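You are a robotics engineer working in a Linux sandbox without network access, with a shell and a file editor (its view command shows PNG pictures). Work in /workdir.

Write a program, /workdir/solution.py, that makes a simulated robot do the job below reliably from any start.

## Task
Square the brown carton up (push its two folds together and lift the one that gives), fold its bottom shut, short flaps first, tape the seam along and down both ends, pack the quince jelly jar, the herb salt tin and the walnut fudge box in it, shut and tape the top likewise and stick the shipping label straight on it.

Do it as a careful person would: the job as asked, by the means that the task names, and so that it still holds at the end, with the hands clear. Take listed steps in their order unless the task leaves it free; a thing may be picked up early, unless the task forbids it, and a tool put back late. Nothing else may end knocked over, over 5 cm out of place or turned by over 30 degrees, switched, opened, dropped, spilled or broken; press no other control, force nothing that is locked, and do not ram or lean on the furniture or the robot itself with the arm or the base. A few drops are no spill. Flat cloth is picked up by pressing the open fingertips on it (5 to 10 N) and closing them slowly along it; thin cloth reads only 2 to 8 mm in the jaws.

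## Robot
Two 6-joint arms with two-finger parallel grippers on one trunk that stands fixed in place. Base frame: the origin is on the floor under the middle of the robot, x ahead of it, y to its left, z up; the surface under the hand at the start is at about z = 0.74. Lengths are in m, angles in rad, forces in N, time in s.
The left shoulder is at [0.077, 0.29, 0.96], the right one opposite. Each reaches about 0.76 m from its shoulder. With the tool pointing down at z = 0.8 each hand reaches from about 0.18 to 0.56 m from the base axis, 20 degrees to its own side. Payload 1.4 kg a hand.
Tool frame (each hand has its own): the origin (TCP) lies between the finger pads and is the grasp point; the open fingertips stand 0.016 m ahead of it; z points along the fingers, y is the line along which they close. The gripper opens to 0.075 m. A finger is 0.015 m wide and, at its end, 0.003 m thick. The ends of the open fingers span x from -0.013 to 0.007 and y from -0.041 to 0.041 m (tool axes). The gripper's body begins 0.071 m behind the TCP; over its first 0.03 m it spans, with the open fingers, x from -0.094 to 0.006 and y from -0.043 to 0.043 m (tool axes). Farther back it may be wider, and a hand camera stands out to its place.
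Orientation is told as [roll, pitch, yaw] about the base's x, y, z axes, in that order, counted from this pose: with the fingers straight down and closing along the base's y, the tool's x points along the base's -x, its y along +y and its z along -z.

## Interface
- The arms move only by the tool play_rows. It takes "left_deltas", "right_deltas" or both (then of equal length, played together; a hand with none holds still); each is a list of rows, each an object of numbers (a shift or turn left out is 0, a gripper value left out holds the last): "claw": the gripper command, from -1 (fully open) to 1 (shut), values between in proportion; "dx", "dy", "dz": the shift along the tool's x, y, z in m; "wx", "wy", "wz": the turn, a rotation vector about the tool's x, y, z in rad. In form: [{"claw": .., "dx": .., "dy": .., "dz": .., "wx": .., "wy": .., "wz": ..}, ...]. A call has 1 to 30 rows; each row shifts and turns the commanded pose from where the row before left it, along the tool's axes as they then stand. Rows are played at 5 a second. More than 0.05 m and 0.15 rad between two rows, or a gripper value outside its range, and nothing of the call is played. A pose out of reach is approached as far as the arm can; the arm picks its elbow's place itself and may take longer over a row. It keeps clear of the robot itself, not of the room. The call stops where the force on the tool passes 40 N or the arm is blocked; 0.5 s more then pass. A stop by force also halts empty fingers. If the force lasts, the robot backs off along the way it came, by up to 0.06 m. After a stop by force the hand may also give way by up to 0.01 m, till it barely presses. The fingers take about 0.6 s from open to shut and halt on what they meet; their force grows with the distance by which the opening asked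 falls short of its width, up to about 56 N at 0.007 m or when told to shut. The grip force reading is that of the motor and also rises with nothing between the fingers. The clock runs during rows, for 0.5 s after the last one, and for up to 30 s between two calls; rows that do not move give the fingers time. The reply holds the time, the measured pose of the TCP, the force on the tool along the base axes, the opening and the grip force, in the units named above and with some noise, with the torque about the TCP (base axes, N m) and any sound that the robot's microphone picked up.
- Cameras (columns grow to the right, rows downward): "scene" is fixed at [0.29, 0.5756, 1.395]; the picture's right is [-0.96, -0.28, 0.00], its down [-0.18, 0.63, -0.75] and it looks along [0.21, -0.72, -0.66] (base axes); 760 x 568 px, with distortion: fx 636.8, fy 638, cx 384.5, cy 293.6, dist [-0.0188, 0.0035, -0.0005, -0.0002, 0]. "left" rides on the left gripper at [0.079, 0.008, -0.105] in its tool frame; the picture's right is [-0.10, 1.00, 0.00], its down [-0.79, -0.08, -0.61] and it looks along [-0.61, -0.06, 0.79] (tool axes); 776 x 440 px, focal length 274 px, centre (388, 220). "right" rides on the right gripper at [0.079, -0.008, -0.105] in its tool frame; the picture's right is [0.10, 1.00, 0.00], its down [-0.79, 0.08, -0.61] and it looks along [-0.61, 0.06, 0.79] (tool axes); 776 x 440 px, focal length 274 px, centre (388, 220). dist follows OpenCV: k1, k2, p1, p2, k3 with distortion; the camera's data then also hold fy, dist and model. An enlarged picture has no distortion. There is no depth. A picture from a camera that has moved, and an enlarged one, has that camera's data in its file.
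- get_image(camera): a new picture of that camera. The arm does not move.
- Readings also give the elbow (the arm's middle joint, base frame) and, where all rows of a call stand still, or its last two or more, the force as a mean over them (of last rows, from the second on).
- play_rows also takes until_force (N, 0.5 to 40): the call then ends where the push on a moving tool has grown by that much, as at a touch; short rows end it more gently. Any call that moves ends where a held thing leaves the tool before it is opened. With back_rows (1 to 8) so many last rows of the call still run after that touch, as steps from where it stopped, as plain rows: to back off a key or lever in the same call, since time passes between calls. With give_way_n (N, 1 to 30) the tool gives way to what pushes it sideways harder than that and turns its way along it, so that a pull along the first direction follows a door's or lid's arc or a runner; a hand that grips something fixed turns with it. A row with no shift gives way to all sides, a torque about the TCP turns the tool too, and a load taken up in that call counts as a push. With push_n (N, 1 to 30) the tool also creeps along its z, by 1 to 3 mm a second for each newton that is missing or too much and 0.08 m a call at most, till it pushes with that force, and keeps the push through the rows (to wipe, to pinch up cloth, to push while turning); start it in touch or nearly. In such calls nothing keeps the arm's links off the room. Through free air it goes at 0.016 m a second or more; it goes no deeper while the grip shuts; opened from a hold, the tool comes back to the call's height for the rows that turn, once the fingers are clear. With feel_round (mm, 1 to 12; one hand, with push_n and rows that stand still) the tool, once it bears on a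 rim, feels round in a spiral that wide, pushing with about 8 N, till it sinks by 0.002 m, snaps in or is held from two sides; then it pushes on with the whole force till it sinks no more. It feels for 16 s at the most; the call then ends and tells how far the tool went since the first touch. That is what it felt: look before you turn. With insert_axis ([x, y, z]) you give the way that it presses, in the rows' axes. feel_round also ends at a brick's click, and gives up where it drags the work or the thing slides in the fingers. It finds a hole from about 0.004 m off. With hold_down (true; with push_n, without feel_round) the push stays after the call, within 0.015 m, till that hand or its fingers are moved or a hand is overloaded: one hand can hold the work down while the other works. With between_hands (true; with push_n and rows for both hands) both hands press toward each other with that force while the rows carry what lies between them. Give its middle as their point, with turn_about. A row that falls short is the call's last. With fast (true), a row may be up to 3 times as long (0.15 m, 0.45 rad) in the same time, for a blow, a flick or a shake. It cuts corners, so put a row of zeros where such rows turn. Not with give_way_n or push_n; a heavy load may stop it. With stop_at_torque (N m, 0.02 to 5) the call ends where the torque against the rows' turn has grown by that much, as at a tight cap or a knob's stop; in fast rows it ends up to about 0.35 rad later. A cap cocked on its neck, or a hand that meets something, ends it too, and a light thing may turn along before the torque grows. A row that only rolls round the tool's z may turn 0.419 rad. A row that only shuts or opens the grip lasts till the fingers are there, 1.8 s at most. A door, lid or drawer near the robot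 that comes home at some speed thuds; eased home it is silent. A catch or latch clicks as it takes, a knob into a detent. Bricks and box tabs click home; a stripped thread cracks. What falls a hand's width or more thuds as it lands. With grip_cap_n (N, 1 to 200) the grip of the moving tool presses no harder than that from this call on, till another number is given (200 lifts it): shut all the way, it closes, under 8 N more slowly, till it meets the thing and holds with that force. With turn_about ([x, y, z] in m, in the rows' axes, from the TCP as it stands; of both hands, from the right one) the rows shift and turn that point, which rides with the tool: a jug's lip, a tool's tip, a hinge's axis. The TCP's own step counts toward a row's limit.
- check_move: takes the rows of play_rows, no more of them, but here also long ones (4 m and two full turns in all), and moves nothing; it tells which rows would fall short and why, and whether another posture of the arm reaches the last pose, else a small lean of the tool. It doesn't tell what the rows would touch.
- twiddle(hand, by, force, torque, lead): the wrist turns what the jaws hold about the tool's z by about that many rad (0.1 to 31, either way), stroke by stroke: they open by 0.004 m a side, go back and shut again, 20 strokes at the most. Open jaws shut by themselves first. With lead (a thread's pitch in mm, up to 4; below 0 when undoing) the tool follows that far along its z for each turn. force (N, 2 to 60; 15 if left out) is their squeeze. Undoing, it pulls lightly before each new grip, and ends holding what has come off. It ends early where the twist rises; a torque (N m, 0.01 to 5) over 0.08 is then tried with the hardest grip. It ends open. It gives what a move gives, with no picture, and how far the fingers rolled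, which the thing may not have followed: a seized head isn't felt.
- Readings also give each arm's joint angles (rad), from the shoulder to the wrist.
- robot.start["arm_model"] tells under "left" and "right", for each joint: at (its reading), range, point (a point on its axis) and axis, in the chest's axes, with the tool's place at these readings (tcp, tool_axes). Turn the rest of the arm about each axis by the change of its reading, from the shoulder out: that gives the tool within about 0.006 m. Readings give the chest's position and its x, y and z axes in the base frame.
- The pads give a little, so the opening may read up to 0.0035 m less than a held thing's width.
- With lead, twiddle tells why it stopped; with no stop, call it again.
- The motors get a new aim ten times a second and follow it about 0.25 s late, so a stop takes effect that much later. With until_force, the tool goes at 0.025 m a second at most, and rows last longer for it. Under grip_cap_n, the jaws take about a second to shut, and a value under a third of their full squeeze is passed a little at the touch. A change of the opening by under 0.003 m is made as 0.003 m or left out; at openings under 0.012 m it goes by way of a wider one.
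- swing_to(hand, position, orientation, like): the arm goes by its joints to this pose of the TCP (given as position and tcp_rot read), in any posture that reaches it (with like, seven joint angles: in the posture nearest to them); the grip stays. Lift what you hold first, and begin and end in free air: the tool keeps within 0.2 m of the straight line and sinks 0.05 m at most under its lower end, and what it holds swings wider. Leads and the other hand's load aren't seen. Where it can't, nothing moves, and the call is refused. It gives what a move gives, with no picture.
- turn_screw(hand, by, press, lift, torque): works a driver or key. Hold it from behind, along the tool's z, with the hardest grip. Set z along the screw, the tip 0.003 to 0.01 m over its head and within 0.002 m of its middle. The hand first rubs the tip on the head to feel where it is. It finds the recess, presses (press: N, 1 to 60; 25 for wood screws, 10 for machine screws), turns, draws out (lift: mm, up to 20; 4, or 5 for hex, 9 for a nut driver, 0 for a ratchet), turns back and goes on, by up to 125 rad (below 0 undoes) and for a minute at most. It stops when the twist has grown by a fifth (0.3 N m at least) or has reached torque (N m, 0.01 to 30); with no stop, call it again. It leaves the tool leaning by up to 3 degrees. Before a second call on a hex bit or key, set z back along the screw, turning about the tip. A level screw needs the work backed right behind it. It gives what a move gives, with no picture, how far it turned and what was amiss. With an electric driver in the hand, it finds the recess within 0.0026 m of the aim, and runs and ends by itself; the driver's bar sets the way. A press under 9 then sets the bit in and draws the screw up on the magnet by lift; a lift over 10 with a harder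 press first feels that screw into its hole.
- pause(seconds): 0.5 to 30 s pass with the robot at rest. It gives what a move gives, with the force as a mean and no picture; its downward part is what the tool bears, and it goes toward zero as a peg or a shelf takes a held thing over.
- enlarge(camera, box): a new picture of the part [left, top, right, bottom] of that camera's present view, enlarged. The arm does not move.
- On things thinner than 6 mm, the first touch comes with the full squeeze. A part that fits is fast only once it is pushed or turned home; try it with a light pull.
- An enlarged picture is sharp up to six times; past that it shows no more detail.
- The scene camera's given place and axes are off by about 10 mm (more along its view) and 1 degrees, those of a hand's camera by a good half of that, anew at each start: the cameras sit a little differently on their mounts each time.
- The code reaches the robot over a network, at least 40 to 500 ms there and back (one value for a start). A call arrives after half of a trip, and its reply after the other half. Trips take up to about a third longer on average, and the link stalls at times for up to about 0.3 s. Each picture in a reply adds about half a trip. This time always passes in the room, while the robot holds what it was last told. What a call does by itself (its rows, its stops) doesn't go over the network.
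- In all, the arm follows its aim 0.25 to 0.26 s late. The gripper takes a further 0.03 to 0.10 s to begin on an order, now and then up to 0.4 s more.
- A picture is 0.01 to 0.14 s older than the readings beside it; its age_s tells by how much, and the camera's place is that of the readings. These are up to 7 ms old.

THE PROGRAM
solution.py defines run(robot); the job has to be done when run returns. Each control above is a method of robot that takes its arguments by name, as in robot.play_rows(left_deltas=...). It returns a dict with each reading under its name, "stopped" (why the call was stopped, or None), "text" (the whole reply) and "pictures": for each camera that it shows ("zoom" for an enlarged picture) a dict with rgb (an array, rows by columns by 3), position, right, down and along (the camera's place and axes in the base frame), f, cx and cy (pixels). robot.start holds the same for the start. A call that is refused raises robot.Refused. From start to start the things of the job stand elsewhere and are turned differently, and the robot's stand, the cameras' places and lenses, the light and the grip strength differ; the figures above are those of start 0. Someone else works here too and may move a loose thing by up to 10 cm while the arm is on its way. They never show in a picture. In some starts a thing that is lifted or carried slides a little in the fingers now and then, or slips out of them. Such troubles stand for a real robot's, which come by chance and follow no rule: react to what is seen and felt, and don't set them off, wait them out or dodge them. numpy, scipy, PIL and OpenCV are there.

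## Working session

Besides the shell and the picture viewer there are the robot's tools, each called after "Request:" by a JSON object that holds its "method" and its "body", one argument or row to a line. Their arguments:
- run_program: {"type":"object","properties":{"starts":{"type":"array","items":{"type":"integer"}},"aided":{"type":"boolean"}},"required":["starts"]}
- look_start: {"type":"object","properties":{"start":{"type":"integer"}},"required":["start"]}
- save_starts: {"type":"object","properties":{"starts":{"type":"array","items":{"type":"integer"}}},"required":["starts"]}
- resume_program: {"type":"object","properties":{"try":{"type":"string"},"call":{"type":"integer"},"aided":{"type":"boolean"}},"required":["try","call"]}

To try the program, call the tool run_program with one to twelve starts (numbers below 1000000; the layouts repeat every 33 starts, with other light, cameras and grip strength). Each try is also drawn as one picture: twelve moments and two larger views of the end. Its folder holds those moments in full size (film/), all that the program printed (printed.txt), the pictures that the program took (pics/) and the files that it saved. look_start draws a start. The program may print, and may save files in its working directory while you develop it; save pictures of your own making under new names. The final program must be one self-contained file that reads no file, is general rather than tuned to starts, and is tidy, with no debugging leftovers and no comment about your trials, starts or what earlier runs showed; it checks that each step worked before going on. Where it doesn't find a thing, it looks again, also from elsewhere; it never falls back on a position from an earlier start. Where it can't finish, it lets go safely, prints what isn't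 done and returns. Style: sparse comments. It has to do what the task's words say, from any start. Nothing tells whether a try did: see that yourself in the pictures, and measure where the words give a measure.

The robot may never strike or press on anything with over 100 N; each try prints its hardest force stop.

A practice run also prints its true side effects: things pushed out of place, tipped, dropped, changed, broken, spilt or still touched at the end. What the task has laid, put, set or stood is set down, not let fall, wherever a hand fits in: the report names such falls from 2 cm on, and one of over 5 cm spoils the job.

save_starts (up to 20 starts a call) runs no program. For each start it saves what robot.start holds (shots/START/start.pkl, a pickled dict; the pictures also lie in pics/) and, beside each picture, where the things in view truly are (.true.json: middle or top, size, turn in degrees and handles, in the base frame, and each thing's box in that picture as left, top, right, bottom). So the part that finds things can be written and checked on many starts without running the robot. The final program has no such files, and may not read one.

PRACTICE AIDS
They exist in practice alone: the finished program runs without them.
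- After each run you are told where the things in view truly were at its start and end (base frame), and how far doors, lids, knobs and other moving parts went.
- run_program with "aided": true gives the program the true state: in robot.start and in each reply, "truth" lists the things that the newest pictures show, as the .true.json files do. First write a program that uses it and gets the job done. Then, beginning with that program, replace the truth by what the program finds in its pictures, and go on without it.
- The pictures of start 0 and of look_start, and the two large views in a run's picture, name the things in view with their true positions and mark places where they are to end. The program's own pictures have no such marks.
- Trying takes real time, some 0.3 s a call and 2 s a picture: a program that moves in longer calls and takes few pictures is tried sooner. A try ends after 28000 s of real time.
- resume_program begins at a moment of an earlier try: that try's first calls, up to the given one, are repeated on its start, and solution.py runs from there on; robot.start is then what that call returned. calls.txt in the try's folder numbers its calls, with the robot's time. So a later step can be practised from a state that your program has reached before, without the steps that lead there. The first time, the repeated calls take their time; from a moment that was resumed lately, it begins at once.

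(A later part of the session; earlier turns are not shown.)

```bash
cd /workdir; cat src/m_job.py src/j_pack.py
```

```text
# ---------------------------------------------------------------- the job

VISITS = (('right', [.3, .8, -.8]), ('left', [.3, -.8, -.7]), ('right', [.6, .2, -1]))


class Job(Rig):
    """The arms, and what is known of the things on the table."""

    def __init__(self, robot):
        super().__init__(robot)
        self.places, self.carton, self.outcomes, self.views = {}, None, (), []
        self.table = self.width = self.home = self.label = None

    def survey(self):
        views, angles, scenes = look_around(self)
        flat = calibrate(self, views, angles)
        self.believe(Carton(planar(*flat), FLAT))
        parts = flat_carton(flat)
        for name, middle in (('gun', (.42, -.48)), *((name, (.47, .1)) for name in (*GOODS, 'label'))):
            x = find(views[::2], name, middle, 0.28)[0]
            x = fit(views, appearance(name), x, (.01, .01, .1), (.005, .003))[0]
            self.note(name, planar(*x))
            parts += appearance(name)(x)
        self.scene_fix = align_scene(scenes, parts, self.carton.middle())
        self.table, self.width, self.things['others'] = map_table(views, self.things, self.carton.middle()[:2])

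    def on_table(self, P):
        """How far the points lie inside the table's edges."""
        x, y, _ = np.moveaxis(apply(inv(self.table), P), -1, 0)
        return np.minimum(x, np.minimum(y, self.width - y))

    def room(self, P, without=()):
        """How far the points lie from all things."""
        return np.min([distance(solid, P) for name, solid in self.solids(None, without).items() if name != 'table'], 0)

    def believe(self, carton):
        self.carton, self.things['carton'] = carton, carton.solids()

    def note(self, name, T):
        if name == 'label':
            T = T @ pose(rz(np.pi * (T[0, 0] < 0)))
            self.things['sheet'] = {'': box(T, [-.06, -.042, .055], [.06, .042, .088])}
        self.places[name], self.things[name] = T, solids_of(name, T)

    def glance(self, around):
        """Views of the points from the scene camera, and from each hand that happens to have them in sight."""
        views = [self.view('scene', around)]
        for hand, arm in self.arms.items():
            Y = apply(inv(arm.now() @ arm.mount @ arm.lens), around)
            if (np.abs(Y[:, :2]) < Y[:, 2:] * [1.3, .75]).all(1).mean() > 0.3:
                views.append(self.view(hand))
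        return views

    def visit(self, hand, target, direction, distance):
        """A view of the target from a free hand, which then goes back; none if it cannot get there."""
        back = self[hand].aim
        if self[hand].push.any() or len(self[hand].load):
            return []
        try:
            self.travel(**{hand: view_pose(self, hand, target, direction, distance)})
        except Failed:
            return []
        view = self.view(hand)
        self.travel(**{hand: back})
        return [view]

    def see(self, name, hand, closely=False):
        """Finds a loose thing again, first where it was, then all round and from other sides."""
        T = self.places[name]
        x, middle = np.r_[T[:2, 3], heading(T[:3, 0])], T[:3, 3] + EZ * 0.04
        views = self.visit(hand, middle, [.4, 0, -1], 0.22) if closely else [self.view(hand)]
        found, share = fit(views, appearance(name), x, (.02, .02, .2 if SYMMETRY[name] else 1e-6))[:2]
        for radius, side in ((.12, None), (.15, 0), (.25, .5), (.25, -.5)):
            if share > 0.5:
                break
            views += [self.view('scene', middle + shell([-radius] * 3, [radius] * 3, 1))] if side is None else \
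                self.visit(hand, middle, [.4, side, -1], 0.36)
            found, share = find(views, name, x[:2], radius)
        need(share > 0.35, f'the {name} is not to be seen')
        self.note(name, planar(*found[:2], x[2] + (wrap(found[2] - x[2], SYMMETRY[name]) if SYMMETRY[name] else 0)))
        return self.places[name]

    def see_carton(self, *guesses):
        """Finds the carton in one of the guessed states; looks from other sides as long as it is in doubt."""
        P, middle = guesses[0].points(), guesses[0].middle()
        self.views = views = self.glance(middle + (P - middle) * 1.7)
        for hand, direction in (*VISITS, (None, None)):
            fits = [fit_carton(views, c, 0) for c in guesses]
            if len(fits) > 1 or fits[0][1] < 0.58:
                fits += [fit_carton(views, c, 0.13) for c in guesses]
            carton, share, error = max(fits, key=lambda found: found[1])
            self.debug_fit(views, guesses, 0, carton, share, error)
            if share > 0.42:
                self.believe(carton)
            if not hand or (share > 0.53 and error < 0.0035):
                break
            views += self.visit(hand, carton.middle() if share > 0.42 else middle, direction, 0.36)
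        need(share > 0.42, 'the carton is not to be seen as it should stand')
        return carton

    def expect(self, *outcomes):
        """Notes how the carton may come out of what the hands are about to do."""
        self.outcomes = outcomes

    def review(self):
        """Looks how the carton has come out."""
        self.believe(self.outcomes[0])
        self.see_carton(*self.outcomes)

    def confirm(self, within=0.008):
        """Makes sure that the carton is still where the hands were sent."""
        before = self.carton.frame
        need((np.array(gap(self.see_carton(self.carton).frame, before)) < [within, 0.08]).all(), 'the carton has moved')
        return self.carton


def let_be(rig):
    """Sets down what is held, lets go of the carton and draws the hands back."""
    rig.things['carton'] = {(k, name): solid for k, c in enumerate([rig.carton, *rig.outcomes])
                            for name, solid in c.solids().items()}
    dropped = {arm.held[0]: hand for hand, arm in rig.arms.items() if arm.lost_load()}
    for name, hand in dropped.items():
        G = rig[hand].now() @ inv(rig[hand].held[1])
        rig.note(name, planar(*G[:2, 3], heading(G[:3, 0])))
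        rig[hand].carry()
    for hand in sorted(HANDS, key=lambda hand: rig[hand].held is not None):
        arm = rig[hand]
        with suppress(Failed):
            rig.press(**{hand: 0 * EZ})
            if not arm.held:
                let_go(rig, hand, min(OPEN, arm.width + 0.025 * (arm.jaws < 0.001 < arm.width)))
            rig.move(**{hand: raised(arm.aim, .05) if arm.held else raised(arm.aim, .01) @ shift(-EZ * .05)}, step=.02)
        with suppress(Failed):
            if arm.held:
                put_down(rig, hand, rig.places[arm.held[0]])
            rig.travel(**{hand: REST[hand]})
    for name, hand in dropped.items():
        with suppress(Failed):
            rig.see(name, hand, closely=True)


def persist(rig, action, done=None, tries=5):
    """Repeats an action till its aim is seen to be reached, or it runs through; a hitch means a fresh start."""
    reason = 'it does not come out as it should'
    for _ in range(tries):
        if done and done(rig.carton):
            return
        try:
            rig.expect()
            action(rig)
            if not done:
                return
        except Failed as hitch:
            reason = str(hitch)
            rig.debug('HITCH ' + reason)
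            print(f'Starting afresh, since {reason}.')
            let_be(rig)
            rig.see_carton(rig.carton, *rig.outcomes)
    need(done and done(rig.carton), reason)


def lay_flat_open(rig):
    flat = flat_goal(rig)
    sliding = sum(gap(flat, rig.carton.frame)) > 0.001
    make_room(rig, flat, sliding)
    if sliding:
        slide_flat(rig, flat)
    open_up(rig)


def square(rig):
    def on_end(c):
        return abs(c.frame[2, 1]) > 0.7

    def next_step(rig):
        c = rig.carton
        if on_end(c) and at_spot(c, SPOT[False], 0.045, 30):
            square_up(rig)
        elif on_end(c):
            shift_carton(rig, SPOT[False])
        elif c.angle > rad(33):
            stand_up(rig)
            rig.mark('stood')
        else:
            lay_flat_open(rig)
            rig.mark('half')

    persist(rig, next_step, lambda c: on_end(c) and rad(85) < c.angle < rad(99), 12)


def straighten(rig, spot, *leeway):
    """Brings the carton to a spot, or as near to it as it will go."""
    with suppress(Failed):
        persist(rig, lambda rig: shift_carton(rig, spot), lambda c: at_spot(c, spot, *leeway), 3)


def in_place(action):
    """The action, done after the carton has been brought back to its spot, if it has strayed and is still open."""
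    def prepared(rig):
        if rig.carton.flaps.get(FRONT, 0) < rad(70):
            straighten(rig, SPOT[rig.carton.upright()], 0.022, 7)
        action(rig)
    return prepared


def shut(rig):
    def bent(*flaps):
        return lambda c: min(c.flaps.get(flap, 0) for flap in flaps) > rad(30 if len(flaps) == 1 else 60)

    def fold(rig):
        straighten(rig, *([SPOT[True]] if upright else [SQUARED, 0.022, 9]))
        if not fold_short_flaps(rig) and upright:
            splay(rig, FRONT)
            splay(rig, BACK)

    upright = rig.carton.upright()
    persist(rig, fold, bent(*SHORTS))
    rig.mark('short%d' % upright)
    straighten(rig, SPOT[upright])
    persist(rig, in_place(bend_front_flap), bent(FRONT))
    persist(rig, in_place(bend_back_flap), bent(BACK))


def seal(rig):
    try:
        persist(rig, in_place(tape))
    except Failed:
        if not (min(rig.carton.flaps.get(flap, 0) for flap in (FRONT, BACK)) > rad(85) and taped(rig)):
            raise


def pack(rig):
    straighten(rig, SPOT[True])
    for name in STOWAGE:
        persist(rig, lambda rig: stow(rig, name), lambda c: name not in rig.places)


def label(rig):
    persist(rig, stick_label)
    check_label(rig)


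def finish(rig):
    persist(rig, return_gun, lambda c: (np.array(gap(rig.places['gun'], rig.home)) < [0.03, 0.3]).all())
    rig.travel(**REST)


STEPS = [('look round', lambda rig: rig.survey()),
         ('lay the tape gun ready', lambda rig: persist(rig, stage_gun)),
         ('square the carton up', square),
         ('fold the bottom shut', shut),
         ('tape the bottom', seal),
         ('turn the carton over', lambda rig: persist(rig, turn_over, lambda c: turned_over(rig))),
         ('pack the goods', pack),
         ('fold the top shut', shut),
         ('tape the top', seal),
         ('stick the label on', label),
         ('put the tape gun back', finish)]


def run(robot):
    rig = Job(robot)
    for k, (_, step) in enumerate(STEPS):
        try:
            step(rig)
        except Exception as trouble:
            left = [name for name, _ in STEPS[k:]]
            with suppress(Exception):
                let_be(rig)
                finish(rig)
                left.pop()
            print(f'Stopped, since {trouble}. Not done: {", ".join(left) or "nothing"}.')
            return
    print('The carton is packed, taped and labelled.')
# ---------------------------------------------------------------- loose things

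# For each: its width in the jaws, their opening, their squeeze, its weight and its centre of mass.
GRIPS = {'box': (.05, OPEN, 12, 1.2, (0, 0, .018)), 'jar': (.054, OPEN, 25, 2.2, (0, 0, .037)),
         'tin': (.052, OPEN, 20, 1.2, (0, 0, .03)), 'gun': (.022, .055, 200, 4.5, (.02, 0, .029))}
# For each good: its place on the carton's floor, its lean toward the middle, the tool's pitch, and the grip's place.
STOWAGE = {'box': ((0, -.038), -20, -5, .01), 'jar': ((0, .034), 12, 10, 0), 'tin': ((.067, .03), 12, 5, 0)}
FLOOR = 2 * CARD + 0.0005


def over(rig, name, G):
    return [(raised(G, up), rig.solids(None, [name])) for up in (0, .06)]


def pick_up(rig, hand, name, holds, cost=0.0):
    """Takes a thing with the best of the holds and lifts it a little. Returns the hold as it came out."""
    arm, (width, jaws, squeeze, weight, centre) = rig[hand], GRIPS[name]
    for _ in range(5):
        before = rig.places[name]
        roll = np.abs(arm.angles(before @ holds)[:, 5]) * 0.05
        H = holds[arm.select(f'take the {name}', holds, over(rig, name, before), hand_points(jaws), cost + roll)]
        rig.travel(**{hand: raised(before @ H, 0.065)}, jaws={hand: jaws})
        G = rig.see(name, hand)
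        if (np.array(gap(G, before)) > [0.02, 0.2]).any():
            continue
        rig.move(**{hand: [raised(G @ H, 0.045), G @ H]}, step=0.02)
        if arm.now()[2, 3] < arm.aim[2, 3] + 0.011:
            rig.settle(hand)
            rig.grip(hand, 0, grip_cap_n=squeeze)
        if abs(arm.width - width) < 0.006:
            H = inv(G) @ arm.now()
            arm.carry(apply(inv(H), points_of(name)), weight, apply(inv(H), centre), (name, H))
            del rig.things[name]
            rig.move(**{hand: raised(G @ H, 0.03)}, step=0.02)
            return H
        let_go(rig, hand, jaws)
        rig.move(**{hand: raised(G @ H, 0.065)})
    raise Failed(f'the {name} could not be gripped')


def let_go(rig, hand, width):
    rig[hand].carry()
    rig[hand].point = TIP
    rig.grip(hand, width, 4, grip_cap_n=200)


def put_down(rig, hand, G):
    name, H = rig[hand].held
    rig.travel(**{hand: raised(G @ H, 0.03)})
    rig.move(**{hand: raised(G @ H, 0.004)}, step=0.012)
    rig[hand].carry()
    rig.note(name, G)
    rig.move(**{hand: raised(G @ H, -0.001)}, step=0.005)
    let_go(rig, hand, GRIPS[name][1])
    rig.move(**{hand: raised(G @ H, 0.065)})
    rig.see(name, hand)


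def holds_on(name, pitches, along=0.0):
    """The tool's poses on a good, with the fingertips a little under its top, and the pitch of each."""
    yaw, pitch = grid((0, 180) if name == 'box' else range(0, 360, 15), pitches)
    R = rz(rad(yaw)) @ ry(rad(pitch)) @ axes(-EZ, EX)
    depth = 0.018 if name == 'box' else 0.023
    return pose(R, rz(rad(yaw)) @ EX * along + EZ * (GOODS[name][2] - depth)) @ shift(-TIP), pitch


def move_good(rig, name, spots, cost, suits=lambda G: True):
    """The left hand takes a good to the cheapest free spot that suits."""
    holds, pitch = holds_on(name, range(-45, 36, 10))
    radius, P = np.hypot(*GOODS[name][:2]) / 2, np.c_[spots, np.full(len(spots), TABLE + 0.015)]
    cost = cost + 8 * np.maximum(0, radius + 0.035 - rig.room(P, [name]))
    inside = rig.on_table(P)
    spots = spots[inside > 0.036][np.argsort((cost + 5 * np.maximum(0, 0.055 - inside))[inside > 0.036])][:60]
    need(len(spots), f'there is no room for the {name}')
    arm, turns = rig['left'], pose(rz(rad(np.arange(0, 360, 10))))
    reach = np.mean([arm.solve(planar(*spot, 0) @ turns[::3, None] @ holds)[1] > 0.3 for spot in spots[:20]], (0, 1))
    H = pick_up(rig, 'left', name, holds, abs(abs(pitch) - 20) * .008 - reach)
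    for spot in spots:
        G = planar(*spot, 0)
        q, margin = arm.solve(G @ turns @ H)
        good = (rig.room(apply(G @ turns, points_of(name)), [name]).min(1) > 0.015) & (margin > 0.15)
        good[good] = [suits(G @ turn) for turn in turns[good]]
        k, merit = arm.best_of(turns @ H, over(rig, name, G), hand_points(OPEN), abs(q[:, 5]) * 0.1 + ~good)
        if merit > 0.5 and good[k]:
            put_down(rig, 'left', G @ turns[k])
            return
    raise Failed(f'there is no room for the {name}')


def make_room(rig, flat, sliding):
    """Moves the goods that stand where the carton or the left hand will pass."""
    half = Carton(flat, rad(45))
    states = [Carton(flat, FLAT), Carton(flat, rad(105)), *plan_standing(rig, half)[3],
              *(standing(*SQUARED, rad(angle)) for angle in (90, 140)), standing(*TURNED)]
    hand = [flat @ on_strip(-.145, 0) @ plan_opening(rig, flat)[0]]
    if sliding:
        hold = shift(-EX * .01) @ plan_slide(rig, rig.carton.frame, flat)[0]['left']
        hand += [rig.carton.frame @ hold, flat @ hold]
    swept = np.vstack([*(state.points() for state in states), *apply(np.array(hand), hand_points(0))])
    spots = np.c_[tuple(grid(np.arange(.27, .55, .02), np.arange(0, .42, .02)))]
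    for name in sorted(GOODS, key=lambda name: -rig.places[name][1, 3]):
        low = swept[swept[:, 2] < TABLE + GOODS[name][2] + 0.03]
        if distance(rig.things[name][''], low).min() < 0.025:
            away = np.linalg.norm(spots[:, None] - low[:, :2], axis=2).min(1) - GOODS[name][0] / 2
            near = np.linalg.norm(spots - rig.places[name][:2, 3], axis=1)
            move_good(rig, name, spots, near + 10 * np.maximum(0, 0.05 - away))


def stow(rig, name):
    """The right hand sets a good down in the carton, leaning so that the hand stays clear of the walls."""
    (x, y), lean, pitch, along = STOWAGE[name]
    holds = holds_on(name, [pitch], along)[0]

    def in_reach(G):
        return rig['right'].best_of(holds, over(rig, name, G), hand_points(OPEN))[1] > 0.6

    if not in_reach(rig.places[name]):
        spots = np.c_[tuple(grid(np.arange(.29, .48, .02), np.arange(-.06, .11, .02)))]
        move_good(rig, name, spots, np.linalg.norm(spots - [.32, -.02], axis=1), in_reach)
    rig.travel(left=REST['left'])
    pick_up(rig, 'right', name, holds)
    lid = rig.see_carton(rig.carton).lid()
    floor = planar(*lid[:2, 3], heading(lid[:3, 0]), TABLE + FLOOR)
    edge = -np.sign(y) * GOODS[name][1] / 2 * EY

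    def inside(up, part):
        T = floor @ shift(np.array([x, y * part, up]) + edge) @ pose(rx(rad(lean) * part)) @ shift(-edge)
        return rig['right'].within_reach(T @ holds[0])

    way = [inside(*point) for point in ((.198, 0), (.15, 0), (.1, .3), (.06, .75), (.015, 1))]
    rig.travel(right=way[0])
    rig.move(right=way[1:], step=0.025)
    rig.settle('right')
    rig.move(right=inside(-0.002, 1), step=0.008)
    rig.debug('stowed')
    let_go(rig, 'right', GOODS[name][1] + 0.01)
    del rig.places[name]
    rig.move(right=[inside(0, 1) @ shift(-EZ * 0.03), *way[2:0:-1], inside(0.18, 0)], step=0.025)
    rig.travel(right=REST['right'])
```

```bash
cd /workdir; cut -c1-200 runs/089_start110/log.txt | head -220
```

```text
  cal 0.52 0.28 [ 0.   1.3 -0.7  2.   1.3 -2.1] [ -3   1   0  -5 -24] [-0.1 -0.2  0.8 -5.6 -2.8 -3. ] [  3  -1   5 -11  -3] flat [ 408 -156] -63.0 off [ 0 -2] 0.4
  found box [ 1 -2] jar [ 0 -1] tin [0 0] gun [2 1] label [-1 -2] table [ 221 -774] 1.0 1.25 3
MARK s0 call 45
[47 126s] pick_up gun at [ 454 -487] moved [ 5 -3] err [ 7.1 -2.2] 1.0 tilt 0 1
[56 142s] put_down gun at [ 362 -659] moved [2 1] err [ 7.5 -1.5] 1.0 tilt 0 1
MARK s1 call 56
[58 154s] pick_up jar at [406  96] moved [1 0] err [ 1.5 -0.6] -0.0 tilt 0 1
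[70 174s] put_down jar at [326 259] moved [-4 -1] err [ 2.4 -0.4] -0.0 tilt 0 1
[74 178s] slide_flat? [ 441 -220  746] yaw=-63 up=0.00 wall=2.0  | err=[ 1.2  0.2 -0.4] rot=[0.1 0.  0.4] wall+0.0  slr:0.87/1.1 
[78 185s] (squeezed) [ 433 -208  747] yaw=-62 up=0.00 wall=2.0  l:[-79   4   9] e=[17  2  9] r:[260   2   6] e=[-11   0  -4]
[80 190s] (slid) [ 432 -202  746] yaw=-67 up=0.00 wall=2.0  l:[-49  67  12] e=[26 -5 10] r:[262 -20   3] e=[-18   4  -4]
[85 193s] slide_flat [ 431 -199  746] yaw=-67 up=-0.00 wall=2.0  | err=[ 0.8  1.4 -0.4] rot=[0.1 0.  0.2] wall+0.0  slr:0.87/1.0 
[89 199s] open_up? [ 431 -199  746] yaw=-67 up=0.00 wall=2.0  | err=[ 0.6  0.4 -0.3] rot=[-0.   0.   0.2] wall+0.0  slr:0.90/1.1 
[94 206s] (pin -0.1240 0.0039) [ 431 -199  746] yaw=-67 up=0.00 wall=2.0  l:[  21 -126    4] e=[-1 -2  1] r:[254 -72  39] e=[-1 -1 -1]
[99 213s] (pin -0.1213 0.0026) [ 433 -199  746] yaw=-67 up=0.00 wall=2.0  l:[  20 -125   10] e=[-2 -3  6] r:[253 -73  39] e=[-2 -1 -1]
[104 220s] (pin -0.1233 0.0041) [ 433 -199  746] yaw=-67 up=0.00 wall=2.0  l:[  21 -127    4] e=[-1 -2  0] r:[253 -73  40] e=[-2 -2  0]
[109 228s] (touch) [ 433 -199  746] yaw=-67 up=0.00 wall=2.0  l:[  22 -128    5] e=[ 0 -3  2] r:[252 -70  11] e=[4 2 6]
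[111 230s] (18 0.0013 0.0083) [ 433 -195  762] yaw=-67 up=0.00 wall=14.8  l:[  22 -128    5] e=[ 0 -2  1] r:[248 -69  42] e=[ 8  5 -1]
[113 233s] (36 0.0021 0.0141) [ 430 -186  781] yaw=-66 up=-0.00 wall=31.3  l:[  22 -128    5] e=[-1 -1  1] r:[231 -71  79] e=[15  5  0]
[115 235s] (58 0.0075 0.0343) [ 430 -169  798] yaw=-63 up=0.03 wall=39.9  l:[  23 -129    3] e=[-2  4  3] r:[215 -75  91] e=[ 32  12 -12]
[117 239s] (eased) [ 438 -184  762] yaw=-64 up=-0.00 wall=14.4  l:[  22 -128    5] e=[-2  4  1] r:[276 -93  53] e=[ 0 -1 -2]
[120 242s] (unpinned) [ 438 -184  762] yaw=-64 up=0.00 wall=14.4  l:[  23 -163   39] e=[1 1 0] r:[276 -94  54] e=[ 0 -1 -1]
[124 248s] open_up [ 437 -184  762] yaw=-64 up=-0.00 wall=14.4  | err=[-1.2 -0.7  0.1] rot=[-0.  -0.   0.2] wall+0.4  slr:0.70/1.5 
MARK half call 124
[127 258s] slide_flat? [ 438 -184  762] yaw=-64 up=0.00 wall=14.4  | err=[ 1.9 -0.7 -1. ] rot=[-0.  -0.   0.4] wall-0.4  sl:0.90/1.8 
[132 265s] (squeezed) [ 428 -165  754] yaw=-62 up=0.00 wall=8.2  l:[-76   5   8] e=[10  1  7] r:[278   0   7] e=[-2  3  0]
[134 268s] (slid) [ 425 -135  752] yaw=-73 up=0.00 wall=6.8  l:[-61  10  11] e=[26  2  9] r:[266   1   3] e=[-14   0  -3]
[139 272s] slide_flat [ 423 -126  753] yaw=-73 up=-0.00 wall=7.6  | err=[ 1.5 -3.2 -1.2] rot=[-0.1 -0.   0.8] wall-0.8  slr:0.91/1.6 
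[143 278s] open_up? [ 423 -127  753] yaw=-73 up=0.00 wall=7.6  | err=[ 0.5 -1.6 -0.8] rot=[-0.   0.   0.3] wall-0.5  slr:0.85/1.3 
[147 285s] (pin -0.1210 0.0000) [ 423 -127  753] yaw=-73 up=0.00 wall=7.6  l:[  24 -124    4] e=[ 0 -2  0] r:[261 -66  55] e=[1 3 3]
[152 292s] (touch) [ 423 -126  754] yaw=-73 up=-0.00 wall=8.5  l:[  25 -124    5] e=[ 1 -3  1] r:[241 -77  12] e=[-9 -6 -4]
[154 295s] (18 0.0004 0.0104) [ 421 -121  773] yaw=-73 up=-0.00 wall=24.2  l:[  25 -124    4] e=[ 1 -2  1] r:[231 -77  48] e=[-10  -5   3]
[156 297s] (36 0.0012 0.0049) [ 419 -111  789] yaw=-72 up=0.00 wall=38.3  l:[  25 -124    5] e=[ 0 -2  1] r:[213 -77  79] e=[-5 -3  0]
[158 300s] (58 0.0094 0.0276) [421 -95 807] yaw=-68 up=0.10 wall=40.6 bb=6 l:[  25 -126    4] e=[0 7 3] r:[208 -78  83] e=[ 22   9 -16]
[160 303s] (eased) [ 428 -115  764] yaw=-70 up=0.00 wall=16.1  l:[  25 -125    4] e=[0 3 1] r:[276 -92  64] e=[ 0 -2 -2]
[163 307s] (unpinned) [ 428 -115  764] yaw=-70 up=0.00 wall=16.1  l:[  25 -162   39] e=[ 1  1 -1] r:[276 -92  65] e=[ 0 -2 -2]
[167 312s] open_up [ 428 -115  764] yaw=-70 up=0.00 wall=16.1  | err=[-1.5 -1.  -0.3] rot=[-0.  0. -0.] wall+0.0  slr:0.66/1.6 
MARK half call 167
[171 320s] open_up? [ 428 -115  764] yaw=-70 up=0.00 wall=16.1  | err=[ 0.3 -1.2 -0.6] rot=[-0.   0.   0.3] wall-0.2 rb+6 slr:0.86/1.3 
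[175 327s] (pin -0.1210 0.0000) [ 428 -115  764] yaw=-70 up=-0.00 wall=16.1  l:[  25 -124    4] e=[ 1 -3  1] r:[252 -73  73] e=[ 1  1 -1]
[180 335s] (touch) [ 428 -114  765] yaw=-70 up=0.00 wall=17.2  l:[  26 -125    5] e=[ 2 -4  1] r:[235 -78  34] e=[-10  -6  -6]
[182 338s] (36 0.0004 0.0081) [ 424 -101  790] yaw=-70 up=0.00 wall=39.7  l:[  26 -125    6] e=[ 2 -3  1] r:[209 -77  82] e=[-8 -5  2]
[184 340s] (58 0.0091 0.0289) [428 -86 805] yaw=-65 up=0.06 wall=39.1 bb=3 lb=3 l:[  26 -127    2] e=[0 6 4] r:[208 -78  80] e=[ 22  10 -17]
[186 344s] (eased) [ 435 -103  764] yaw=-67 up=0.00 wall=16.3  l:[  26 -127    5] e=[0 3 1] r:[271 -93  87] e=[-1 -1 -2]
[189 347s] (unpinned) [ 435 -103  764] yaw=-67 up=0.00 wall=16.3  l:[  25 -164   39] e=[ 1 -1 -1] r:[271 -93  88] e=[-1 -1 -2]
[193 353s] open_up [ 435 -103  764] yaw=-67 up=0.00 wall=16.3  | err=[-1.7 -1.3 -0.2] rot=[-0.1  0.   0.4] wall-0.0  slr:0.69/1.5 
MARK half call 193
[197 361s] open_up? [ 435 -103  764] yaw=-67 up=0.00 wall=16.3  | err=[ 0.5 -1.  -0.2] rot=[-0.1  0.   0.3] wall-0.0  slr:0.88/1.4 
[201 368s] (pin -0.1210 0.0000) [ 435 -103  764] yaw=-67 up=0.00 wall=16.3  l:[  25 -123    5] e=[ 2 -2  1] r:[251 -72  74] e=[-1  1 -1]
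[206 376s] (touch) [ 435 -102  766] yaw=-67 up=0.00 wall=17.6  l:[  27 -124    6] e=[ 3 -3  2] r:[232 -79  33] e=[-13  -7  -6]
[208 379s] (36 0.0008 0.0095) [430 -89 790] yaw=-67 up=-0.00 wall=39.7  l:[  27 -124    6] e=[ 3 -2  2] r:[207 -79  80] e=[-10  -5   1]
[210 382s] (58 0.0069 0.0266) [432 -78 803] yaw=-64 up=0.04 wall=40.1 lb=3 l:[  27 -125    2] e=[2 4 5] r:[205 -79  80] e=[ 20   5 -17]
[212 385s] (eased) [440 -92 764] yaw=-64 up=-0.00 wall=16.5  l:[  27 -125    5] e=[2 3 2] r:[271 -90  89] e=[ 0  0 -1]
[215 388s] (unpinned) [440 -92 764] yaw=-64 up=0.00 wall=16.4  l:[  25 -162   39] e=[1 0 0] r:[271 -91  89] e=[ 0 -1  0]
[219 394s] open_up [440 -92 764] yaw=-64 up=0.00 wall=16.4  | err=[-2.  -0.9  0.4] rot=[-0.1 -0.   0.3] wall+0.6  slr:0.70/1.5 
MARK half call 219
[223 402s] slide_flat? [440 -92 764] yaw=-64 up=0.00 wall=16.4  | err=[ 2.3 -1.2 -0.7] rot=[-0.1 -0.   0.3] wall-0.3  slr:0.90/1.5 
[228 410s] (squeezed) [441 -91 755] yaw=-64 up=-0.00 wall=7.6  l:[-120   -3  -15] e=[-15  -4  -4] r:[270   1  20] e=[9 0 4]
[230 413s] (slid) [ 439 -120  754] yaw=-64 up=-0.00 wall=7.1  l:[-120   -3  -15] e=[-15  -1  -4] r:[267   1  20] e=[6 4 4]
[235 416s] slide_flat [ 441 -122  754] yaw=-66 up=0.00 wall=8.2  | err=[ 1.3 -2.  -1.7] rot=[-0.1 -0.   0.1] wall-1.3  slr:0.88/1.5 
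[239 423s] open_up? [ 440 -122  754] yaw=-66 up=0.00 wall=8.2  | err=[ 1.1 -1.  -0.5] rot=[-0.1 -0.   0.3] wall-0.3  slr:0.84/1.4 
[243 430s] (pin -0.1210 0.0000) [ 440 -122  754] yaw=-66 up=0.00 wall=8.2  l:[  23 -123    4] e=[-1 -2  1] r:[257 -71  51] e=[-1  0 -1]
[248 438s] (touch) [ 440 -122  755] yaw=-66 up=0.00 wall=9.0  l:[  25 -123    5] e=[ 1 -3  1] r:[239 -78  12] e=[-11  -8  -5]
[250 441s] (18 0.0003 0.0122) [ 438 -116  774] yaw=-65 up=0.00 wall=24.9  l:[  25 -124    5] e=[ 1 -3  1] r:[228 -77  48] e=[-12  -6   2]
[252 443s] (36 0.0015 0.0070) [ 436 -106  788] yaw=-65 up=0.00 wall=38.0  l:[  25 -124    5] e=[ 0 -1  1] r:[210 -78  76] e=[-7 -4 -3]
[254 445s] (58 0.0069 0.0309) [437 -96 804] yaw=-62 up=0.05 wall=38.2  l:[  25 -125    1] e=[0 4 5] r:[209 -78  76] e=[ 25   5 -19]
[256 449s] (eased) [ 446 -109  763] yaw=-62 up=0.00 wall=15.4  l:[  25 -125    5] e=[0 4 1] r:[275 -92  67] e=[-1  0 -1]
[259 452s] (unpinned) [ 446 -109  763] yaw=-62 up=0.00 wall=15.3  l:[  24 -163   41] e=[1 0 1] r:[276 -93  67] e=[ 0  0 -1]
[263 458s] open_up [ 446 -109  763] yaw=-62 up=0.00 wall=15.3  | err=[-1.5 -1.7 -0.1] rot=[-0.1 -0.   0.3] wall+0.2  slr:0.71/1.5 
MARK half call 263
[267 466s] open_up? [ 446 -109  763] yaw=-62 up=0.00 wall=15.3  | err=[ 0.8 -0.5 -0.7] rot=[-0.1 -0.   0.2] wall-0.3  slr:0.87/1.4 
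[271 473s] (pin -0.1210 0.0000) [ 446 -109  763] yaw=-62 up=0.00 wall=15.3  l:[  24 -122    4] e=[ 1 -2  1] r:[252 -73  73] e=[-2  0  0]
[276 480s] (touch) [ 446 -108  765] yaw=-62 up=0.00 wall=16.6  l:[  25 -123    5] e=[ 2 -2  1] r:[235 -78  30] e=[-10  -7  -7]
[278 484s] (36 0.0011 0.0072) [440 -94 790] yaw=-62 up=-0.00 wall=39.7  l:[  25 -124    5] e=[ 2 -1  1] r:[208 -77  79] e=[-8 -3 -1]
[280 486s] (58 0.0075 0.0314) [441 -84 803] yaw=-59 up=0.05 wall=38.2  l:[  26 -124    2] e=[1 5 5] r:[209 -78  76] e=[ 25   6 -20]
[282 490s] (eased) [451 -98 763] yaw=-60 up=-0.00 wall=15.7  l:[  26 -124    5] e=[1 4 1] r:[273 -92  86] e=[ 1 -2 -1]
[285 493s] (unpinned) [450 -98 763] yaw=-60 up=-0.00 wall=15.7  l:[  24 -161   39] e=[ 1  1 -1] r:[273 -91  89] e=[ 2 -1  1]
[289 499s] open_up [450 -98 763] yaw=-60 up=-0.00 wall=15.7  | err=[-0.9 -1.6 -0.3] rot=[-0.  -0.   0.5] wall-0.1  slr:0.71/1.5 
MARK half call 289
[293 508s] slide_flat? [450 -98 763] yaw=-60 up=-0.00 wall=15.7  | err=[ 2.4 -1.3 -0.9] rot=[ 0.  -0.   0.5] wall-0.5  slr:0.91/1.5 
[300 518s] (squeezed) [449 -93 756] yaw=-60 up=-0.00 wall=8.5  l:[-118   -6   -8] e=[-16  -4  -3] r:[275   2  13] e=[10 -1  2]
[302 522s] (slid) [ 425 -119  754] yaw=-69 up=0.00 wall=8.0  l:[-118   -5   -8] e=[-19  -1  -3] r:[272   1  13] e=[4 5 1]
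[307 525s] slide_flat [ 425 -124  754] yaw=-70 up=0.00 wall=8.4  | err=[ 1.2 -2.1 -1.3] rot=[-0.   0.   0.2] wall-0.9  slr:0.89/1.4 
[311 532s] open_up? [ 425 -124  754] yaw=-70 up=0.00 wall=8.4  | err=[ 1.  -0.7 -0.5] rot=[0.  0.  0.2] wall-0.3  slr:0.84/1.3 
[315 539s] (pin -0.1210 0.0000) [ 426 -123  754] yaw=-70 up=0.00 wall=8.5  l:[  24 -123    4] e=[ 0 -2  0] r:[259 -70  52] e=[ 0  1 -1]
[320 546s] (touch) [ 426 -123  755] yaw=-70 up=-0.00 wall=9.4  l:[  25 -124    5] e=[ 1 -3  1] r:[241 -78  14] e=[-8 -6 -4]
[322 549s] (18 0.0006 0.0100) [ 424 -117  773] yaw=-70 up=0.00 wall=24.0  l:[  25 -124    4] e=[ 1 -2  1] r:[231 -77  47] e=[-10  -4   3]
[324 551s] (36 0.0008 0.0054) [ 421 -108  789] yaw=-70 up=-0.00 wall=38.4  l:[  25 -124    4] e=[ 1 -2  0] r:[212 -78  78] e=[-5 -5 -1]
[326 554s] (58 0.0099 0.0280) [423 -92 807] yaw=-65 up=0.09 wall=40.5 bb=6 l:[  25 -125    4] e=[1 7 4] r:[208 -78  82] e=[ 22   9 -16]
[328 557s] (eased) [ 431 -111  764] yaw=-68 up=-0.00 wall=16.3  l:[  26 -124    4] e=[1 3 1] r:[275 -90  67] e=[-1  0 -1]
[331 560s] (unpinned) [ 431 -111  764] yaw=-68 up=-0.00 wall=16.3  l:[  23 -161   40] e=[-1  1  0] r:[275 -90  68] e=[ 0  0 -1]
[335 566s] open_up [ 431 -111  764] yaw=-68 up=-0.00 wall=16.3  | err=[-1.9 -1.9 -0.4] rot=[-0.1 -0.1  0.2] wall-0.2  slr:0.66/1.6 
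MARK half call 335
[339 574s] open_up? [ 431 -111  764] yaw=-68 up=-0.00 wall=16.3  | err=[-0.  -1.2 -0.1] rot=[-0.1 -0.1  0.5] wall+0.0  slr:0.82/1.4 
[343 581s] (pin -0.1210 0.0000) [ 431 -111  764] yaw=-68 up=-0.00 wall=16.3  l:[  26 -124    5] e=[ 2 -3  1] r:[251 -73  74] e=[-2  1 -1]
[348 589s] (touch) [ 431 -110  766] yaw=-68 up=0.00 wall=18.1  l:[  26 -125    5] e=[ 3 -3  1] r:[236 -77  35] e=[-9 -5 -4]
[350 592s] (36 0.0006 0.0078) [426 -97 790] yaw=-67 up=0.00 wall=39.7  l:[  27 -125    5] e=[ 3 -3  1] r:[209 -78  79] e=[-8 -4  0]
[352 594s] (58 0.0082 0.0277) [428 -86 808] yaw=-64 up=0.08 wall=38.7 lb=3 l:[  27 -127    1] e=[2 5 5] r:[208 -78  77] e=[ 23   6 -16]
[354 598s] (eased) [ 436 -102  764] yaw=-65 up=0.00 wall=16.3  l:[  27 -126    5] e=[2 2 1] r:[270 -89  88] e=[-1 -1 -2]
[357 601s] (unpinned) [ 436 -102  764] yaw=-65 up=0.00 wall=16.3  l:[  25 -162   40] e=[1 0 0] r:[271 -89  89] e=[ 0 -2  0]
[361 607s] open_up [ 436 -102  764] yaw=-65 up=0.00 wall=16.3  | err=[-1.7 -1.7 -0.1] rot=[-0.1 -0.   0.3] wall+0.0  slr:0.70/1.5 
MARK half call 361
[365 615s] open_up? [ 436 -102  764] yaw=-65 up=0.00 wall=16.3  | err=[ 0.5 -0.9 -0.7] rot=[-0.1 -0.   0.3] wall-0.4  slr:0.84/1.4 
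[369 622s] (pin -0.1210 0.0000) [ 436 -102  764] yaw=-65 up=0.00 wall=16.3  l:[  25 -124    5] e=[ 1 -3  1] r:[251 -74  73] e=[-1 -1 -2]
[374 630s] (touch) [ 436 -101  767] yaw=-65 up=0.00 wall=18.5  l:[  26 -124    5] e=[ 2 -3  1] r:[237 -77  35] e=[-8 -6 -4]
[376 633s] (36 0.0012 0.0078) [432 -87 790] yaw=-65 up=-0.00 wall=40.0  l:[  26 -125    5] e=[ 2 -2  1] r:[208 -78  79] e=[-9 -3  0]
[378 635s] (58 0.0077 0.0303) [433 -77 805] yaw=-62 up=0.05 wall=38.2  l:[  26 -126    1] e=[1 4 5] r:[209 -78  75] e=[ 24   7 -19]
[380 638s] (eased) [441 -93 764] yaw=-63 up=-0.00 wall=16.4  l:[  26 -125    5] e=[1 3 1] r:[271 -88  88] e=[ 0  0 -1]
[383 642s] (unpinned) [441 -93 764] yaw=-63 up=0.00 wall=16.4  l:[  26 -161   40] e=[2 0 0] r:[271 -88  89] e=[0 0 0]
[387 648s] open_up [441 -92 764] yaw=-63 up=0.00 wall=16.4  | err=[-1.6 -1.5 -0.2] rot=[-0.1  0.   0.3] wall+0.1  slr:0.69/1.5 
MARK half call 387
[391 655s] slide_flat? [441 -93 764] yaw=-63 up=0.00 wall=16.4  | err=[ 3.3 -3.2 -1. ] rot=[-0.1  0.   0.5] wall-0.6  slr:0.80/1.8 
[397 665s] (squeezed) [441 -92 759] yaw=-62 up=0.00 wall=11.5  l:[-116   -1   -5] e=[-11  -4  -3] r:[269   0  11] e=[8 1 3]
[399 667s] (slid) [ 438 -115  756] yaw=-61 up=0.00 wall=9.7  l:[-116    0   -5] e=[-16   0  -3] r:[266  -1   9] e=[-1  6  1]
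[404 671s] slide_flat [ 440 -119  755] yaw=-63 up=0.00 wall=9.2  | err=[ 2.4 -2.3 -1.6] rot=[-0.   0.   0.7] wall-1.1  slr:0.89/1.5 
[408 677s] open_up? [ 440 -119  755] yaw=-63 up=0.00 wall=9.2  | err=[ 0.8 -1.2 -0.8] rot=[-0.   0.   0.4] wall-0.5  slr:0.85/1.4 
[412 684s] (pin -0.1210 0.0000) [ 440 -119  755] yaw=-63 up=0.00 wall=9.2  l:[  26 -123    5] e=[ 2 -2  1] r:[260 -67  56] e=[0 1 1]
[417 692s] (touch) [ 440 -119  757] yaw=-63 up=-0.00 wall=10.3  l:[  27 -124    5] e=[ 3 -3  2] r:[240 -77  15] e=[-9 -5 -5]
[419 694s] (18 0.0005 0.0102) [ 437 -114  773] yaw=-63 up=-0.00 wall=24.1  l:[  27 -124    5] e=[ 3 -3  2] r:[231 -76  46] e=[-10  -4   3]
[421 696s] (36 0.0007 0.0060) [ 433 -105  789] yaw=-63 up=0.00 wall=39.2  l:[  27 -124    6] e=[ 3 -2  2] r:[211 -77  79] e=[-6 -4 -1]
[423 699s] (58 0.0068 0.0295) [434 -93 805] yaw=-59 up=0.04 wall=39.8 fb=-3 lb=3 l:[  27 -125    1] e=[3 4 6] r:[209 -77  79] e=[ 25   6 -16]
[425 702s] (eased) [ 444 -108  764] yaw=-60 up=-0.00 wall=16.4  l:[  27 -125    5] e=[2 3 2] r:[275 -90  69] e=[ 0  0 -1]
[428 706s] (unpinned) [ 444 -108  764] yaw=-60 up=0.00 wall=16.4  l:[  26 -161   41] e=[3 1 1] r:[275 -90  70] e=[ 0 -1  0]
[432 712s] open_up [ 443 -108  764] yaw=-60 up=0.00 wall=16.4  | err=[-1.2 -0.7  0. ] rot=[-0.1  0.   0.2] wall+0.3  slr:0.69/1.5 
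MARK half call 432
[436 720s] open_up? [ 444 -108  764] yaw=-60 up=0.00 wall=16.4  | err=[ 0.9 -0.3 -0.4] rot=[-0.1  0.   0.5] wall-0.1  slr:0.88/1.3 
[440 728s] (pin -0.1210 0.0000) [ 443 -108  764] yaw=-60 up=0.00 wall=16.4  l:[  24 -123    5] e=[ 1 -2  1] r:[250 -74  75] e=[-1 -1  0]
[445 735s] (touch) [ 443 -107  765] yaw=-60 up=-0.00 wall=17.1  l:[  26 -124    6] e=[ 3 -3  2] r:[234 -77  33] e=[-10  -7  -7]
[447 738s] (36 0.0040 0.0076) [440 -91 789] yaw=-59 up=-0.00 wall=38.9 rb=4 l:[  26 -125    5] e=[1 0 2] r:[209 -77  79] e=[-9  0 -1]
[449 740s] (58 0.0070 0.0210) [438 -82 801] yaw=-58 up=0.02 wall=43.7 lb=6 rb=6 l:[  26 -126    2] e=[1 4 3] r:[196 -78  88] e=[ 14   5 -15]
[451 744s] (eased) [445 -88 783] yaw=-58 up=-0.01 wall=32.7 lb=-4 l:[  26 -126    4] e=[1 4 2] r:[271 -90  89] e=[0 1 0]
[454 747s] (unpinned) [448 -96 764] yaw=-58 up=-0.00 wall=16.2  l:[  26 -163   40] e=[2 0 0] r:[271 -89  91] e=[0 0 1]
[458 753s] open_up [448 -96 764] yaw=-58 up=-0.00 wall=16.2  | err=[-0.6 -1.8 -0.2] rot=[-0.  -0.1  0.6] wall+0.1  slr:0.69/1.5 
MARK half call 458
[462 765s] slide_flat? [448 -96 764] yaw=-58 up=-0.00 wall=16.2  | err=[ 2.  -1.2 -0.5] rot=[-0.  -0.1  0.5] wall-0.2  slr:0.93/1.5 
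[468 774s] (squeezed) [450 -92 759] yaw=-58 up=-0.00 wall=9.8  l:[-120  -10  -19] e=[-17  -5  -4] r:[272   1  22] e=[10  1  3]
[470 779s] (slid) [ 476 -152  756] yaw=-78 up=-0.00 wall=8.5  l:[-119  -17  -17] e=[-17 -10  -5] r:[270   2  19] e=[6 3 2]
[475 782s] slide_flat [ 478 -154  756] yaw=-79 up=0.00 wall=9.4  | err=[ 1.9 -2.  -1.4] rot=[0.  0.  0.5] wall-1.0  slr:0.93/1.4 
[479 789s] open_up? [ 478 -154  755] yaw=-79 up=0.00 wall=9.4  | err=[ 1.3 -0.6 -0.3] rot=[0.  0.  0.3] wall-0.2 rb+7 slr:0.89/1.4 
[483 796s] (pin -0.1210 0.0000) [ 478 -153  756] yaw=-79 up=0.00 wall=9.4  l:[  24 -122    5] e=[ 1 -2  1] r:[258 -68  54] e=[ 0  2 -2]
[488 804s] (touch) [ 478 -153  757] yaw=-79 up=0.00 wall=10.2  l:[  25 -123    5] e=[ 2 -2  1] r:[238 -78  17] e=[-10  -7  -3]
[490 806s] (18 0.0010 0.0108) [ 478 -148  772] yaw=-79 up=-0.00 wall=23.3  l:[  25 -123    5] e=[ 2 -1  1] r:[230 -77  47] e=[-11  -4   3]
[492 809s] (36 0.0016 0.0066) [ 477 -137  789] yaw=-78 up=0.00 wall=38.4  l:[  25 -123    5] e=[ 2 -1  1] r:[210 -77  80] e=[-7 -3  1]
[494 811s] (58 0.0036 0.0044) [ 475 -119  804] yaw=-77 up=0.00 wall=55.0  l:[  26 -123    5] e=[1 1 1] r:[182 -77 106] e=[ 2  1 -4]
[496 814s] (103 0.0038 0.0016) [463 -63 815] yaw=-77 up=0.00 wall=102.0  l:[  26 -123    5] e=[1 1 1] r:[ 85 -77 129] e=[ 1 -1  0]
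[498 817s] (eased) [ 478 -128  795] yaw=-77 up=-0.00 wall=45.4  l:[  26 -123    5] e=[1 2 1] r:[222 -79 146] e=[ 0  1 -1]
[501 821s] (unpinned) [ 478 -128  795] yaw=-77 up=-0.00 wall=45.4  l:[  24 -158   37] e=[ 0  1 -2] r:[222 -79 147] e=[0 1 0]
[505 828s] open_up [ 478 -128  795] yaw=-77 up=-0.00 wall=45.4  | err=[ 1.   0.  -0.7] rot=[-0.1 -0.1  0.3] wall-0.4  slr:0.58/1.5 
MARK half call 505
FAILED 2 it does not come out as it should
```

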